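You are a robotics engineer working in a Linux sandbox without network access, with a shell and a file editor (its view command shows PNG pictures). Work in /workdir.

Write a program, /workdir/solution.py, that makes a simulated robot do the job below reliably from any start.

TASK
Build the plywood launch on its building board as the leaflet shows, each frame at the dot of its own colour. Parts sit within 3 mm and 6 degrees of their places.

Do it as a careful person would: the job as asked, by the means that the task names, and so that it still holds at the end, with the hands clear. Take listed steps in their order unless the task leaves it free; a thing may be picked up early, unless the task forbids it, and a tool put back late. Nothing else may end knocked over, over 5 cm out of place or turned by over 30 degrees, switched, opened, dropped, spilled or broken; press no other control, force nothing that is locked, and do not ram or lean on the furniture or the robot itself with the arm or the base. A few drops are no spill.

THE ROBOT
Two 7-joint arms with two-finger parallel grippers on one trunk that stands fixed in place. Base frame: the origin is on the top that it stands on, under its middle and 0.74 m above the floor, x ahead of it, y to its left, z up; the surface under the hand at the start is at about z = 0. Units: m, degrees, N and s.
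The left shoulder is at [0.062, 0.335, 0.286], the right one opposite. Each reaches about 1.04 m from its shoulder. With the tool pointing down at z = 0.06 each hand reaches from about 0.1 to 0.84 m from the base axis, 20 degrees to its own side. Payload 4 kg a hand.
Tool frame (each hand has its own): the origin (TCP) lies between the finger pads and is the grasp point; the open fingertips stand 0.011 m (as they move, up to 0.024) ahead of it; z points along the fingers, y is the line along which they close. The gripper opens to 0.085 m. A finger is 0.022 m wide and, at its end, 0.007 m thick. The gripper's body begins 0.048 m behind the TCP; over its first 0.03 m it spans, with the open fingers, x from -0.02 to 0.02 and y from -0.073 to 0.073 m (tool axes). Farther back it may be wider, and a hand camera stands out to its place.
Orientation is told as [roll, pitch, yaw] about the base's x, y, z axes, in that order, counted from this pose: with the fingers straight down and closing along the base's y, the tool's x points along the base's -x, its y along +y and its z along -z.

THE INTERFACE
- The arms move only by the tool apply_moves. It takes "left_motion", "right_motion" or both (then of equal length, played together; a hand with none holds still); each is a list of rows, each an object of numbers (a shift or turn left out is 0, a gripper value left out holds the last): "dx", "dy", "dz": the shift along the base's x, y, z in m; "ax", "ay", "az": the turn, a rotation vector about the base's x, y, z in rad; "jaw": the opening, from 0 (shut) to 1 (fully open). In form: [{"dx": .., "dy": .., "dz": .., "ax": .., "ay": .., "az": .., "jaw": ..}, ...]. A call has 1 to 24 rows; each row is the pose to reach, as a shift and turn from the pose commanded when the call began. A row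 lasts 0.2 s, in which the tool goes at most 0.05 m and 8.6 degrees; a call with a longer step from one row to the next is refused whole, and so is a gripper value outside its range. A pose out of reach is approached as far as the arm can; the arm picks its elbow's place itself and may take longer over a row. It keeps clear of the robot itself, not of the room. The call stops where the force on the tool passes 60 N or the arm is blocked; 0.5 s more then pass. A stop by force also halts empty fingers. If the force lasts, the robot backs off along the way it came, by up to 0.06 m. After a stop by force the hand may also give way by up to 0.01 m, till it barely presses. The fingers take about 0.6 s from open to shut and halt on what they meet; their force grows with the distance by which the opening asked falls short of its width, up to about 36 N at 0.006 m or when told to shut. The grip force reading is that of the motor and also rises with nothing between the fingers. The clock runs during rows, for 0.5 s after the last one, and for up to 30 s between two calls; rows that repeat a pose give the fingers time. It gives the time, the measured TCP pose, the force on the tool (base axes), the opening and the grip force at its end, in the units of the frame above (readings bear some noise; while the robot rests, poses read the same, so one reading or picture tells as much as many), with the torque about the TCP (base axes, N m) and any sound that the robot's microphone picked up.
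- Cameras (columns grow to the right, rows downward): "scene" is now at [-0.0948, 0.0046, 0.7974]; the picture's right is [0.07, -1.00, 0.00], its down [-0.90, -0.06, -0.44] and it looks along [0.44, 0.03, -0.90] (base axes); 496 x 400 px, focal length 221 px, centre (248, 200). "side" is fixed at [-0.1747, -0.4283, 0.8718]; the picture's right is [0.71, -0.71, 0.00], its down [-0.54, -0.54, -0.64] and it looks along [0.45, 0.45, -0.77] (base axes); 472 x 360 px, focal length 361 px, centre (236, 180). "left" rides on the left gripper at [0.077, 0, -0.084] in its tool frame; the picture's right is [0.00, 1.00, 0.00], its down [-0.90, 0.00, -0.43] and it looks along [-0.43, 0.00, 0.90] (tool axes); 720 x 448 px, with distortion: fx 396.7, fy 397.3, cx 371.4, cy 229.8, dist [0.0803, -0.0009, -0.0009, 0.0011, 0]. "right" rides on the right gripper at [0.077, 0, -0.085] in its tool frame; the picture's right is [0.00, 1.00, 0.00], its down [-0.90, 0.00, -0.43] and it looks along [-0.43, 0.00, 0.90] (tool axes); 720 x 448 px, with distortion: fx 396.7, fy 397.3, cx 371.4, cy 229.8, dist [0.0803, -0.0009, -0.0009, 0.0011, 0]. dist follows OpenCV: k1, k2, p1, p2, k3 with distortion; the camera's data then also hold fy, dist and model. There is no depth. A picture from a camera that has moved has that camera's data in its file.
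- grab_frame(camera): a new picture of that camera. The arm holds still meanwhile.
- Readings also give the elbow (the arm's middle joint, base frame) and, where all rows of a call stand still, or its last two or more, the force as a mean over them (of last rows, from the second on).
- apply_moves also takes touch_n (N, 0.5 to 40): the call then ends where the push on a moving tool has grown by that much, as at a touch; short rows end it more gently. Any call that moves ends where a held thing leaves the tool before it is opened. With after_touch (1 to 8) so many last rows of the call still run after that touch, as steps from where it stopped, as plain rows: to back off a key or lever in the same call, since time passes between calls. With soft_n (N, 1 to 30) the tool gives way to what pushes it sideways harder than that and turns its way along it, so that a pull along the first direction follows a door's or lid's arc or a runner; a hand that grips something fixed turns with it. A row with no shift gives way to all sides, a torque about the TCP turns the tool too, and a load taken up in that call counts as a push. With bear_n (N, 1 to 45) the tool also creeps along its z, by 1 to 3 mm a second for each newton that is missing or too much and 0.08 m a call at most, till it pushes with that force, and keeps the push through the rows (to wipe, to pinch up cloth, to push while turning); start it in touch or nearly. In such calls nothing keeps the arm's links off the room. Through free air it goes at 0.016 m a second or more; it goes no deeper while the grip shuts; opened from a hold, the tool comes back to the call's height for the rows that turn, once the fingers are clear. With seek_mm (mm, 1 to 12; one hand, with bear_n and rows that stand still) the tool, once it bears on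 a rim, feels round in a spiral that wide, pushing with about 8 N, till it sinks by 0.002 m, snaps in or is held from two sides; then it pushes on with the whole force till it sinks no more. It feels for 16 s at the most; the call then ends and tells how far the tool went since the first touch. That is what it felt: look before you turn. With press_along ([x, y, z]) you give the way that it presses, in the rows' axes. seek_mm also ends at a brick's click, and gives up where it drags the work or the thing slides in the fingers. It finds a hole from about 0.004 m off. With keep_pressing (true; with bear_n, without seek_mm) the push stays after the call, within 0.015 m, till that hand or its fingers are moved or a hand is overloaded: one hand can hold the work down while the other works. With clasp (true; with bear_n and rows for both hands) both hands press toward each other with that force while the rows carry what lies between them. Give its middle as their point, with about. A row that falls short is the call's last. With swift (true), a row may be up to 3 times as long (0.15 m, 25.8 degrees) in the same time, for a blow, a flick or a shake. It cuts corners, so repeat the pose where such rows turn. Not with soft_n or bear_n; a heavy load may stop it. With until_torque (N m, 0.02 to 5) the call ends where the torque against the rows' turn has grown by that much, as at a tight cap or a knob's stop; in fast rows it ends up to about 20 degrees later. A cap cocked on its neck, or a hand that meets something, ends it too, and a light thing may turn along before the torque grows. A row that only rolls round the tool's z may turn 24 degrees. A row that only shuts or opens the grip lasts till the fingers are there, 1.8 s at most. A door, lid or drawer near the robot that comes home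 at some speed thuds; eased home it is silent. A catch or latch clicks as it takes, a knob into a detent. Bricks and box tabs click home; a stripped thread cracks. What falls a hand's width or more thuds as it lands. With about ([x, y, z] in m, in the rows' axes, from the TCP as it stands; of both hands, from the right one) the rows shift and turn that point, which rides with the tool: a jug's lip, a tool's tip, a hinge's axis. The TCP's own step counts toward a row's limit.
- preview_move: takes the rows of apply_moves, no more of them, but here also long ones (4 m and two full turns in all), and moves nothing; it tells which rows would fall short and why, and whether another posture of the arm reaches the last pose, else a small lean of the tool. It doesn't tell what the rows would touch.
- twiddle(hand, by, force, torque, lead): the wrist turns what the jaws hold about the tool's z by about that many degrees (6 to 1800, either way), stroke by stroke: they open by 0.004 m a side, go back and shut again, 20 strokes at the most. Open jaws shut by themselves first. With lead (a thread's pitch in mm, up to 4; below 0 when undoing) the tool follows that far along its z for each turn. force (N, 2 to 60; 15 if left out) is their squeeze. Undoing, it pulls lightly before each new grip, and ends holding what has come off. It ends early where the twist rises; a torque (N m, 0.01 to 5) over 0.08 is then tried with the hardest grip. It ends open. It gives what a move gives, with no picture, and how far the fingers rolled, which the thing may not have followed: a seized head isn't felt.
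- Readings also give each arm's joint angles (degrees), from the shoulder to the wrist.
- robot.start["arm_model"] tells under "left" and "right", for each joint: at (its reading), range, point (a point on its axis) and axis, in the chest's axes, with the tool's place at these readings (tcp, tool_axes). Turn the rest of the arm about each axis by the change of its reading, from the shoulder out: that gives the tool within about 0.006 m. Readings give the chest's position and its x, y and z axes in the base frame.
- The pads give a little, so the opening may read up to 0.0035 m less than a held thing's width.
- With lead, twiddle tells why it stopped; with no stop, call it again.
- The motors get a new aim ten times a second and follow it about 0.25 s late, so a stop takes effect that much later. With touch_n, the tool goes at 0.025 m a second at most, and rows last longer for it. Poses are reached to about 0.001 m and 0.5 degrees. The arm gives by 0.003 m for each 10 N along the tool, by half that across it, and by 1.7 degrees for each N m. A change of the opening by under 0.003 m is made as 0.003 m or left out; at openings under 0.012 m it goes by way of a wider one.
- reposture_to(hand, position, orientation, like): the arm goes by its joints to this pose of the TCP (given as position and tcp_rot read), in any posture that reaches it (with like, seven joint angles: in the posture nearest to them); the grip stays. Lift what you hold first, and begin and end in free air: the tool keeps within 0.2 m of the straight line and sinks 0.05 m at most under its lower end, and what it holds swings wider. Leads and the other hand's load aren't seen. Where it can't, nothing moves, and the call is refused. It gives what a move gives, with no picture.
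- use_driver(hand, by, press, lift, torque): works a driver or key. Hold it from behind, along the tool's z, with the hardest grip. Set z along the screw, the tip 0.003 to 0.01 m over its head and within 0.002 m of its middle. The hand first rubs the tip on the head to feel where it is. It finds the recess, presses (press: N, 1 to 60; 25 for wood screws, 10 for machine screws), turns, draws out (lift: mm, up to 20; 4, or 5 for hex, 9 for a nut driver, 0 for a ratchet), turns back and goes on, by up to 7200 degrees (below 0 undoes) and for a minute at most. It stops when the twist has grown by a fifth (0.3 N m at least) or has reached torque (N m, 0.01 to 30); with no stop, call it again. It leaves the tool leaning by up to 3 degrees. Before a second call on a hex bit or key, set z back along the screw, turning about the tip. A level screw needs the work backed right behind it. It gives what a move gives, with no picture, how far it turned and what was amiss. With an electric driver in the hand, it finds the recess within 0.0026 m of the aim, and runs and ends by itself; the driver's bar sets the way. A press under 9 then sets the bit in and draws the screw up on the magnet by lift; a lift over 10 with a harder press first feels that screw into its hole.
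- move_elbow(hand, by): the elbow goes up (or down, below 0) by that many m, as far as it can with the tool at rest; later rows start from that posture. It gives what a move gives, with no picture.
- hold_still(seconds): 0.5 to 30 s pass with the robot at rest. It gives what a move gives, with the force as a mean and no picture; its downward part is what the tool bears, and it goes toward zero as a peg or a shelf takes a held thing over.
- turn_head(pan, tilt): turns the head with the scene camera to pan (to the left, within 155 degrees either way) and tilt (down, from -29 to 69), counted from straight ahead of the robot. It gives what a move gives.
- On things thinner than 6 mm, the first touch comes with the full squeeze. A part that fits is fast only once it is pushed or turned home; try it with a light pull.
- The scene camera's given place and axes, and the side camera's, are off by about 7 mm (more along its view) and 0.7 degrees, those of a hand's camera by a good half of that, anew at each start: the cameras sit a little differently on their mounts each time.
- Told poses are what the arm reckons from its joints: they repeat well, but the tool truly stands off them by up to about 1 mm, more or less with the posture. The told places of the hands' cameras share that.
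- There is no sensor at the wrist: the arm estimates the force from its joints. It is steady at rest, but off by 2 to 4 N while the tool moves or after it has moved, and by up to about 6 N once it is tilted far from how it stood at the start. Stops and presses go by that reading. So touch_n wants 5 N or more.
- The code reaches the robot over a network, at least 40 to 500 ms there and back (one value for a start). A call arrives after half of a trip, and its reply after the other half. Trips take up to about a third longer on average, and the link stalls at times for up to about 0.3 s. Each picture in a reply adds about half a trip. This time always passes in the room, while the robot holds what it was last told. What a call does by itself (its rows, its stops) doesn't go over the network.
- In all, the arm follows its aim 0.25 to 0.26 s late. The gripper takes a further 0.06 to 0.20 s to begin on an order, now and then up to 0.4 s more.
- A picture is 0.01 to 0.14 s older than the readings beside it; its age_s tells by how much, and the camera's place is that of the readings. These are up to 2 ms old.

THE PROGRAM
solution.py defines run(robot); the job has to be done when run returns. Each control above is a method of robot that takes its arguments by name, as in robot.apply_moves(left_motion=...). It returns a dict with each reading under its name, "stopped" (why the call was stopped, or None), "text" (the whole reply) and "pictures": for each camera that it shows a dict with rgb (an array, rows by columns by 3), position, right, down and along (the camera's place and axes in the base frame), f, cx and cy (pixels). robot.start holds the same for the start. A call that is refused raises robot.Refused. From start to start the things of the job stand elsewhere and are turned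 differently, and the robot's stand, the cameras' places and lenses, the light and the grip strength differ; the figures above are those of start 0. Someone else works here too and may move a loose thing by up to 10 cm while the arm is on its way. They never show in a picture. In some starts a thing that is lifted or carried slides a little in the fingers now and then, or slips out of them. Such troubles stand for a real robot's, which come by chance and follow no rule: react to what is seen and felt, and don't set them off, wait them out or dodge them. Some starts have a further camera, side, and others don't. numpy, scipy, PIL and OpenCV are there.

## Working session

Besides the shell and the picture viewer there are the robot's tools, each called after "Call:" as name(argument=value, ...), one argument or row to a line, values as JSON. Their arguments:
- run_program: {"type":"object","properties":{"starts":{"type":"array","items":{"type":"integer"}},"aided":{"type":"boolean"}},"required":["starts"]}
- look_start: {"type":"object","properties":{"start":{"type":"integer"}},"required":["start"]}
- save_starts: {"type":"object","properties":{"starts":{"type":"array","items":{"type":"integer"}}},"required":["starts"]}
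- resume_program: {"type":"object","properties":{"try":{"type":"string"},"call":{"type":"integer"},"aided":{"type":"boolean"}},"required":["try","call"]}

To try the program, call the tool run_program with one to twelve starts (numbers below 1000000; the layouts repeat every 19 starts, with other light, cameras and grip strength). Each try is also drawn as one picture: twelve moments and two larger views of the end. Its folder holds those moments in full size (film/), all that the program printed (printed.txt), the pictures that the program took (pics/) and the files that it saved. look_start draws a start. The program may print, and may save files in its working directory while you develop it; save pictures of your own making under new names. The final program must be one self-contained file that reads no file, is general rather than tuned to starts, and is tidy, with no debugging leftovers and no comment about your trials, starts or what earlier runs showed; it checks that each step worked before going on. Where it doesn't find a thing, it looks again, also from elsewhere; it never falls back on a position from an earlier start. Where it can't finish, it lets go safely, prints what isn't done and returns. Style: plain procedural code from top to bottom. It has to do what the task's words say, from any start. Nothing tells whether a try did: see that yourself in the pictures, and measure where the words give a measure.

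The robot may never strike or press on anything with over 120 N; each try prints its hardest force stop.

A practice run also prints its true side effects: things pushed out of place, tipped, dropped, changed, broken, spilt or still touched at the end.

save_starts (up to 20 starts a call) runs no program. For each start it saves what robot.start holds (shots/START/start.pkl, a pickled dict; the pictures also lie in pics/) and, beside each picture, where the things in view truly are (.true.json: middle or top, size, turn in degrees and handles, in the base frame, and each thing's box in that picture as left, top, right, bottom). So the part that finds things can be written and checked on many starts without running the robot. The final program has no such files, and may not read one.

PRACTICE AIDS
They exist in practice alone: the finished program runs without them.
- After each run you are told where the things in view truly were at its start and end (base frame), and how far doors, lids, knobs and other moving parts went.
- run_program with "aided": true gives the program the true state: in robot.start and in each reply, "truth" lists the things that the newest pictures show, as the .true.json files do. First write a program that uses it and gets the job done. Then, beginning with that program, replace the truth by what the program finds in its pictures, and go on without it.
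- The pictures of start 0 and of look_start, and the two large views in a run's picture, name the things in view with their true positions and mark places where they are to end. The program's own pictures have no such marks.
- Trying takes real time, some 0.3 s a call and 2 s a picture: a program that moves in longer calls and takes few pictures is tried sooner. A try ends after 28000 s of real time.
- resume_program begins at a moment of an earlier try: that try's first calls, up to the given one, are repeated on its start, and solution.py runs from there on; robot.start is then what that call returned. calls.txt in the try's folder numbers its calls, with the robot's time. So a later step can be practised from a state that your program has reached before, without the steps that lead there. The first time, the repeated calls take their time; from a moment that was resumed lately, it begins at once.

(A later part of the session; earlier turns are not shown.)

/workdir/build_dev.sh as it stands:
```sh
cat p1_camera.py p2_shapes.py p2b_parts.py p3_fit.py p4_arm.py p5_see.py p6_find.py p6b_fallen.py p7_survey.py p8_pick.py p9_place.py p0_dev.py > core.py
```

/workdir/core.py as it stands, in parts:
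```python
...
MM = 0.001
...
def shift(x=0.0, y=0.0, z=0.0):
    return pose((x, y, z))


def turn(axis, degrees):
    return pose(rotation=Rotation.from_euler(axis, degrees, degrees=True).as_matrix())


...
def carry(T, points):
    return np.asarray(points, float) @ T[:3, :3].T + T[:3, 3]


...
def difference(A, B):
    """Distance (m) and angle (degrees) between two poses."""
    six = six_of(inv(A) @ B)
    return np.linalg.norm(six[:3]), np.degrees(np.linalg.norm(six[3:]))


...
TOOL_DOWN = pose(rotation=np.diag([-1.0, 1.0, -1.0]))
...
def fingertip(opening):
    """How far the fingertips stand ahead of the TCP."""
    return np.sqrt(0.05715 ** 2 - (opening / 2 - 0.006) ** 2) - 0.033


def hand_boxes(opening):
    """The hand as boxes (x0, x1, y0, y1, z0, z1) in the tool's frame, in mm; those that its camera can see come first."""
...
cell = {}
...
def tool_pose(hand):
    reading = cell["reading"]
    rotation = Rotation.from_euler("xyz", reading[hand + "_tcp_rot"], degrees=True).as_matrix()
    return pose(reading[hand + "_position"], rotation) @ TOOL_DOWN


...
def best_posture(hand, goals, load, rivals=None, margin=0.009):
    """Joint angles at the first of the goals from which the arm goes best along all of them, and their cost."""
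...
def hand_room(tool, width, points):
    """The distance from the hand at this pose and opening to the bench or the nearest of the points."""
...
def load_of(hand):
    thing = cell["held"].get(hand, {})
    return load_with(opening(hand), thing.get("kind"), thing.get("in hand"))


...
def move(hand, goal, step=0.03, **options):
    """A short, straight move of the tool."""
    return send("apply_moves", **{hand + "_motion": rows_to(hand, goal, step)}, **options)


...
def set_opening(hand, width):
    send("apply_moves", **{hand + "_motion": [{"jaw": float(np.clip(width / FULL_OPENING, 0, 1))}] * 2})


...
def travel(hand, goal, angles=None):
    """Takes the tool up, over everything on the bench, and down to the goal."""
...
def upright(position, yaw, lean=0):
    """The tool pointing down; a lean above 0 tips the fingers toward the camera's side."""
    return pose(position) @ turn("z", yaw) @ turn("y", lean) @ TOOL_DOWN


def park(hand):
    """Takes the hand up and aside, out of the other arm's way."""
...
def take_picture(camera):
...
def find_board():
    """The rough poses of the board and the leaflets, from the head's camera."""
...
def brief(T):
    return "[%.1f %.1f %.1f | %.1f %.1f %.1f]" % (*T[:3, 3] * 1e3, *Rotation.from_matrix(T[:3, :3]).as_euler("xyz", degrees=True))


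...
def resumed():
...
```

```bash
cd /workdir && sh build_dev.sh && cp core.py solution.py && cat >> solution.py <<'EOF'


def hand_gap(a, wa, b, wb):
    pts = []
    for bx in hand_boxes(wb):
        g = np.stack(np.meshgrid(*[np.linspace(bx[i], bx[i + 1], int((bx[i + 1] - bx[i]) / 4) + 2) for i in (0, 2, 4)]), -1).reshape(-1, 3)
        pts.append(g * MM)
    return hand_room(a, wa, carry(b, np.concatenate(pts)))


def run(robot):
    cell.update(robot=robot, start=robot.start, reading=robot.start, mount={}, mat={}, held={}, parked={}, fixtures=[], leaflets=[], things=[])
    resumed()
    find_board()
    park("left"); park("right")
    set_opening("left", 0.012); set_opening("right", 0.012)
    P = np.array([0.38, 0.0, 0.24])
    for name, lean, roll, dx in (("V45", 45, 0, 0.0), ("V45 crossed", 45, 0, 0.026), ("V45 rolled", 45, 90, 0.0), ("opposed", 80, 90, 0.0)):
        L = upright(P, -90, -lean)
        if L[1, 2] > 0: L = upright(P, 90, -lean)
        R = upright(P + [dx, 0, 0], 90, -lean)
        if R[1, 2] < 0: R = upright(P + [dx, 0, 0], -90, -lean)
        L = L @ shift(z=-fingertip(0.012))
        R = R @ turn("z", roll) @ shift(z=-fingertip(0.012))
        try:
            if best_posture("right", [R @ shift(z=-0.14), R], load_of("right"))[0] is None:
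                R = R @ turn("z", 180)
            aL = best_posture("left", [L], load_of("left"))[0]
            aR = best_posture("right", [R @ shift(z=-0.14), R], load_of("right"))[0]
            print(name, brief(L @ TOOL_DOWN), brief(R @ TOOL_DOWN), aL, aR)
            travel("left", L, aL)
            travel("right", R @ shift(z=-0.14), aR)
            for back in (0.08, 0.05, 0.04, 0.03, 0.02, 0.015, 0.01, 0.005, 0, -0.005, -0.01):
                goal = R @ shift(z=-back)
                gap = hand_gap(tool_pose("left"), 0.012, goal, 0.012)
                if gap < 0.0025:
                    break
                r = move("right", goal, 0.01)
                d, a = difference(tool_pose("right"), goal)
                print("  back %.0f gap %.1f short %.1f %.1f left moved %.1f" % (back * 1e3, gap * 1e3, d * 1e3, a, difference(tool_pose("left"), L)[0] * 1e3), r["stopped"], r["right_wrist_force"])
                if d > 0.003:
                    print(r["text"][:300])
                    break
            take_picture("left")
            move("right", R @ shift(z=-0.14))
        except Trouble as e:
            print(name, e)
        park("right"); park("left")
EOF
```

```text
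(no output)
```

Call:
run_program(
  starts=[0],
  aided=true,
)

```text
start 0: the program ran to its end; ended at 148 s after 53 calls; force stops 0; side effects: none; picture: runs/017_start0/film.png
truly, at the start (base frame, m): plywood keel middle [0.445, 0.067, 0.035], turned -90.0 degrees; red dot frame middle [0.235, 0.405, 0.039], turned -90.0 degrees; orange dot frame middle [0.365, 0.3, 0.035], turned -90.0 degrees; yellow dot frame middle [0.365, 0.353, 0.039], turned -90.0 degrees; green dot frame middle [0.235, 0.3, 0.039], turned -90.0 degrees; blue dot frame middle [0.365, 0.405, 0.035], turned -90.0 degrees; purple dot frame middle [0.235, 0.353, 0.039], turned -90.0 degrees; ballast saddle middle [0.458, 0.326, 0.011], turned 12.0 degrees; ballast saddle middle [0.454, 0.45, 0.011], turned 139.0 degrees; deck stringer middle [0.477, 0.142, 0.008], turned -93.0 degrees; deck stringer middle [0.4, 0.07, 0.015], turned -90.0 degrees; aft deck middle [0.286, -0.241, 0.016], turned -97.0 degrees; fore deck middle [0.546, -0.222, 0.009], turned -135.0 degrees; wheelhouse middle [0.167, -0.155, 0.022], turned -9.0 degrees; wheelhouse roof middle [0.053, -0.226, 0.012], turned -177.0 degrees; ship funnel middle [0.089, 0.246, 0.021], turned 64.0 degrees
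truly, at the end (base frame, m): plywood keel middle [0.445, 0.067, 0.035], turned -90.0 degrees; red dot frame middle [0.235, 0.405, 0.039], turned -90.0 degrees; orange dot frame middle [0.365, 0.3, 0.035], turned -90.0 degrees; yellow dot frame middle [0.365, 0.353, 0.039], turned -90.0 degrees; green dot frame middle [0.235, 0.3, 0.039], turned -90.0 degrees; blue dot frame middle [0.365, 0.405, 0.035], turned -90.0 degrees; purple dot frame middle [0.235, 0.353, 0.039], turned -90.0 degrees; ballast saddle middle [0.458, 0.326, 0.011], turned 12.0 degrees; ballast saddle middle [0.454, 0.45, 0.011], turned 139.0 degrees; deck stringer middle [0.477, 0.142, 0.008], turned -93.0 degrees; deck stringer middle [0.4, 0.07, 0.015], turned -90.0 degrees; aft deck middle [0.286, -0.241, 0.016], turned -97.0 degrees; fore deck middle [0.546, -0.222, 0.009], turned -135.0 degrees; wheelhouse middle [0.167, -0.155, 0.022], turned -9.0 degrees; wheelhouse roof middle [0.053, -0.226, 0.012], turned -177.0 degrees; ship funnel middle [0.089, 0.246, 0.021], turned 64.0 degrees
hort 0.9 0.1 left moved 0.4 None [-0.3, 2.9, -5.0]
  back 40 gap 29.3 short 0.6 0.2 left moved 0.4 None [0.5, 0.5, -4.7]
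  back 30 gap 19.3 short 0.2 0.3 left moved 0.4 None [-0.4, 1.1, -6.6]
  back 20 gap 9.3 short 0.7 0.2 left moved 0.3 None [0.0, -1.6, -4.4]
  back 15 gap 4.3 short 0.9 0.2 left moved 0.4 None [-1.2, 0.9, -6.2]
V45 crossed [380.0 17.1 257.1 | -0.0 -45.0 -90.0] [406.0 -17.1 257.1 | 0.0 -45.0 90.0] [ 19.92921546  14.50186669   4.54678356 119.21015405 -61.91351306  52.01135483 -62.74817533] [  8.41430405   7.79343147  10.78192501 106.26435535 -48.49184765  75.28408086 -70.72645303]
  back 80 gap 30.0 short 0.6 0.3 left moved 0.5 None [0.6, -0.9, -5.2]
  back 50 gap 30.0 short 0.5 0.4 left moved 0.5 None [-0.7, -0.3, -5.5]
  back 40 gap 28.5 short 0.3 0.3 left moved 0.5 None [-0.5, 2.1, -5.2]
  back 30 gap 18.5 short 0.8 0.3 left moved 0.5 None [0.6, 2.1, -5.4]
  back 20 gap 8.5 short 1.4 0.2 left moved 0.5 None [-0.3, 1.6, -4.9]
  back 15 gap 3.5 short 1.0 0.3 left moved 0.5 None [-0.4, 2.1, -4.6]
V45 rolled [380.0 17.1 257.1 | -0.0 -45.0 -90.0] [380.0 -17.1 257.1 | 45.0 0.0 -0.0] [ 19.92921546  14.50186669   4.54678356 119.21015405 -61.91351306  52.01135483 -62.74817533] [  60.64655624    7.2050631    69.4184456   111.42161675  -51.8954186    81.06745257 -155.14974227]
  back 80 gap 30.0 short 0.8 0.2 left moved 0.6 None [0.0, -0.9, -5.2]
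  back 50 gap 30.0 short 0.4 0.4 left moved 0.6 None [-1.6, 1.8, -4.6]
  back 40 gap 29.4 short 0.3 0.3 left moved 0.7 None [0.3, 1.4, -5.1]
  back 30 gap 19.4 short 0.5 0.4 left moved 0.6 None [-0.1, -0.6, -3.9]
  back 20 gap 9.4 short 0.2 0.5 left moved 0.6 None [0.6, 0.7, -4.7]
  back 15 gap 4.3 short 0.8 0.4 left moved 0.7 None [-0.2, 1.0, -6.3]
opposed [380.0 23.8 244.2 | -0.0 -80.0 -90.0] [380.0 -23.8 244.2 | 80.0 -0.0 -0.0] [ -2.8942754   40.11030309  -4.00944747 130.86866446 -88.1295774   77.5548565   -9.29840852] [ -22.11824071   36.88173872    1.59961094  125.58584562  -65.13396206   88.09104584 -105.69245549]
  back 80 gap 30.0 short 1.0 0.3 left moved 0.2 None [1.1, -0.5, -4.6]
  back 50 gap 30.0 short 0.5 0.2 left moved 0.2 None [1.4, -0.5, -8.0]
  back 40 gap 30.0 short 1.1 0.3 left moved 0.3 None [0.1, 0.9, -8.0]
  back 30 gap 26.2 short 1.6 0.2 left moved 0.2 None [-0.5, -0.2, -6.5]
  back 20 gap 16.2 short 1.0 0.5 left moved 0.3 None [1.0, 1.6, -5.2]
  back 15 gap 11.1 short 0.6 0.2 left moved 0.2 None [1.1, 1.7, -7.1]
  back 10 gap 6.2 short 1.1 0.2 left moved 0.4 None [-1.1, 1.0, -7.5]
```

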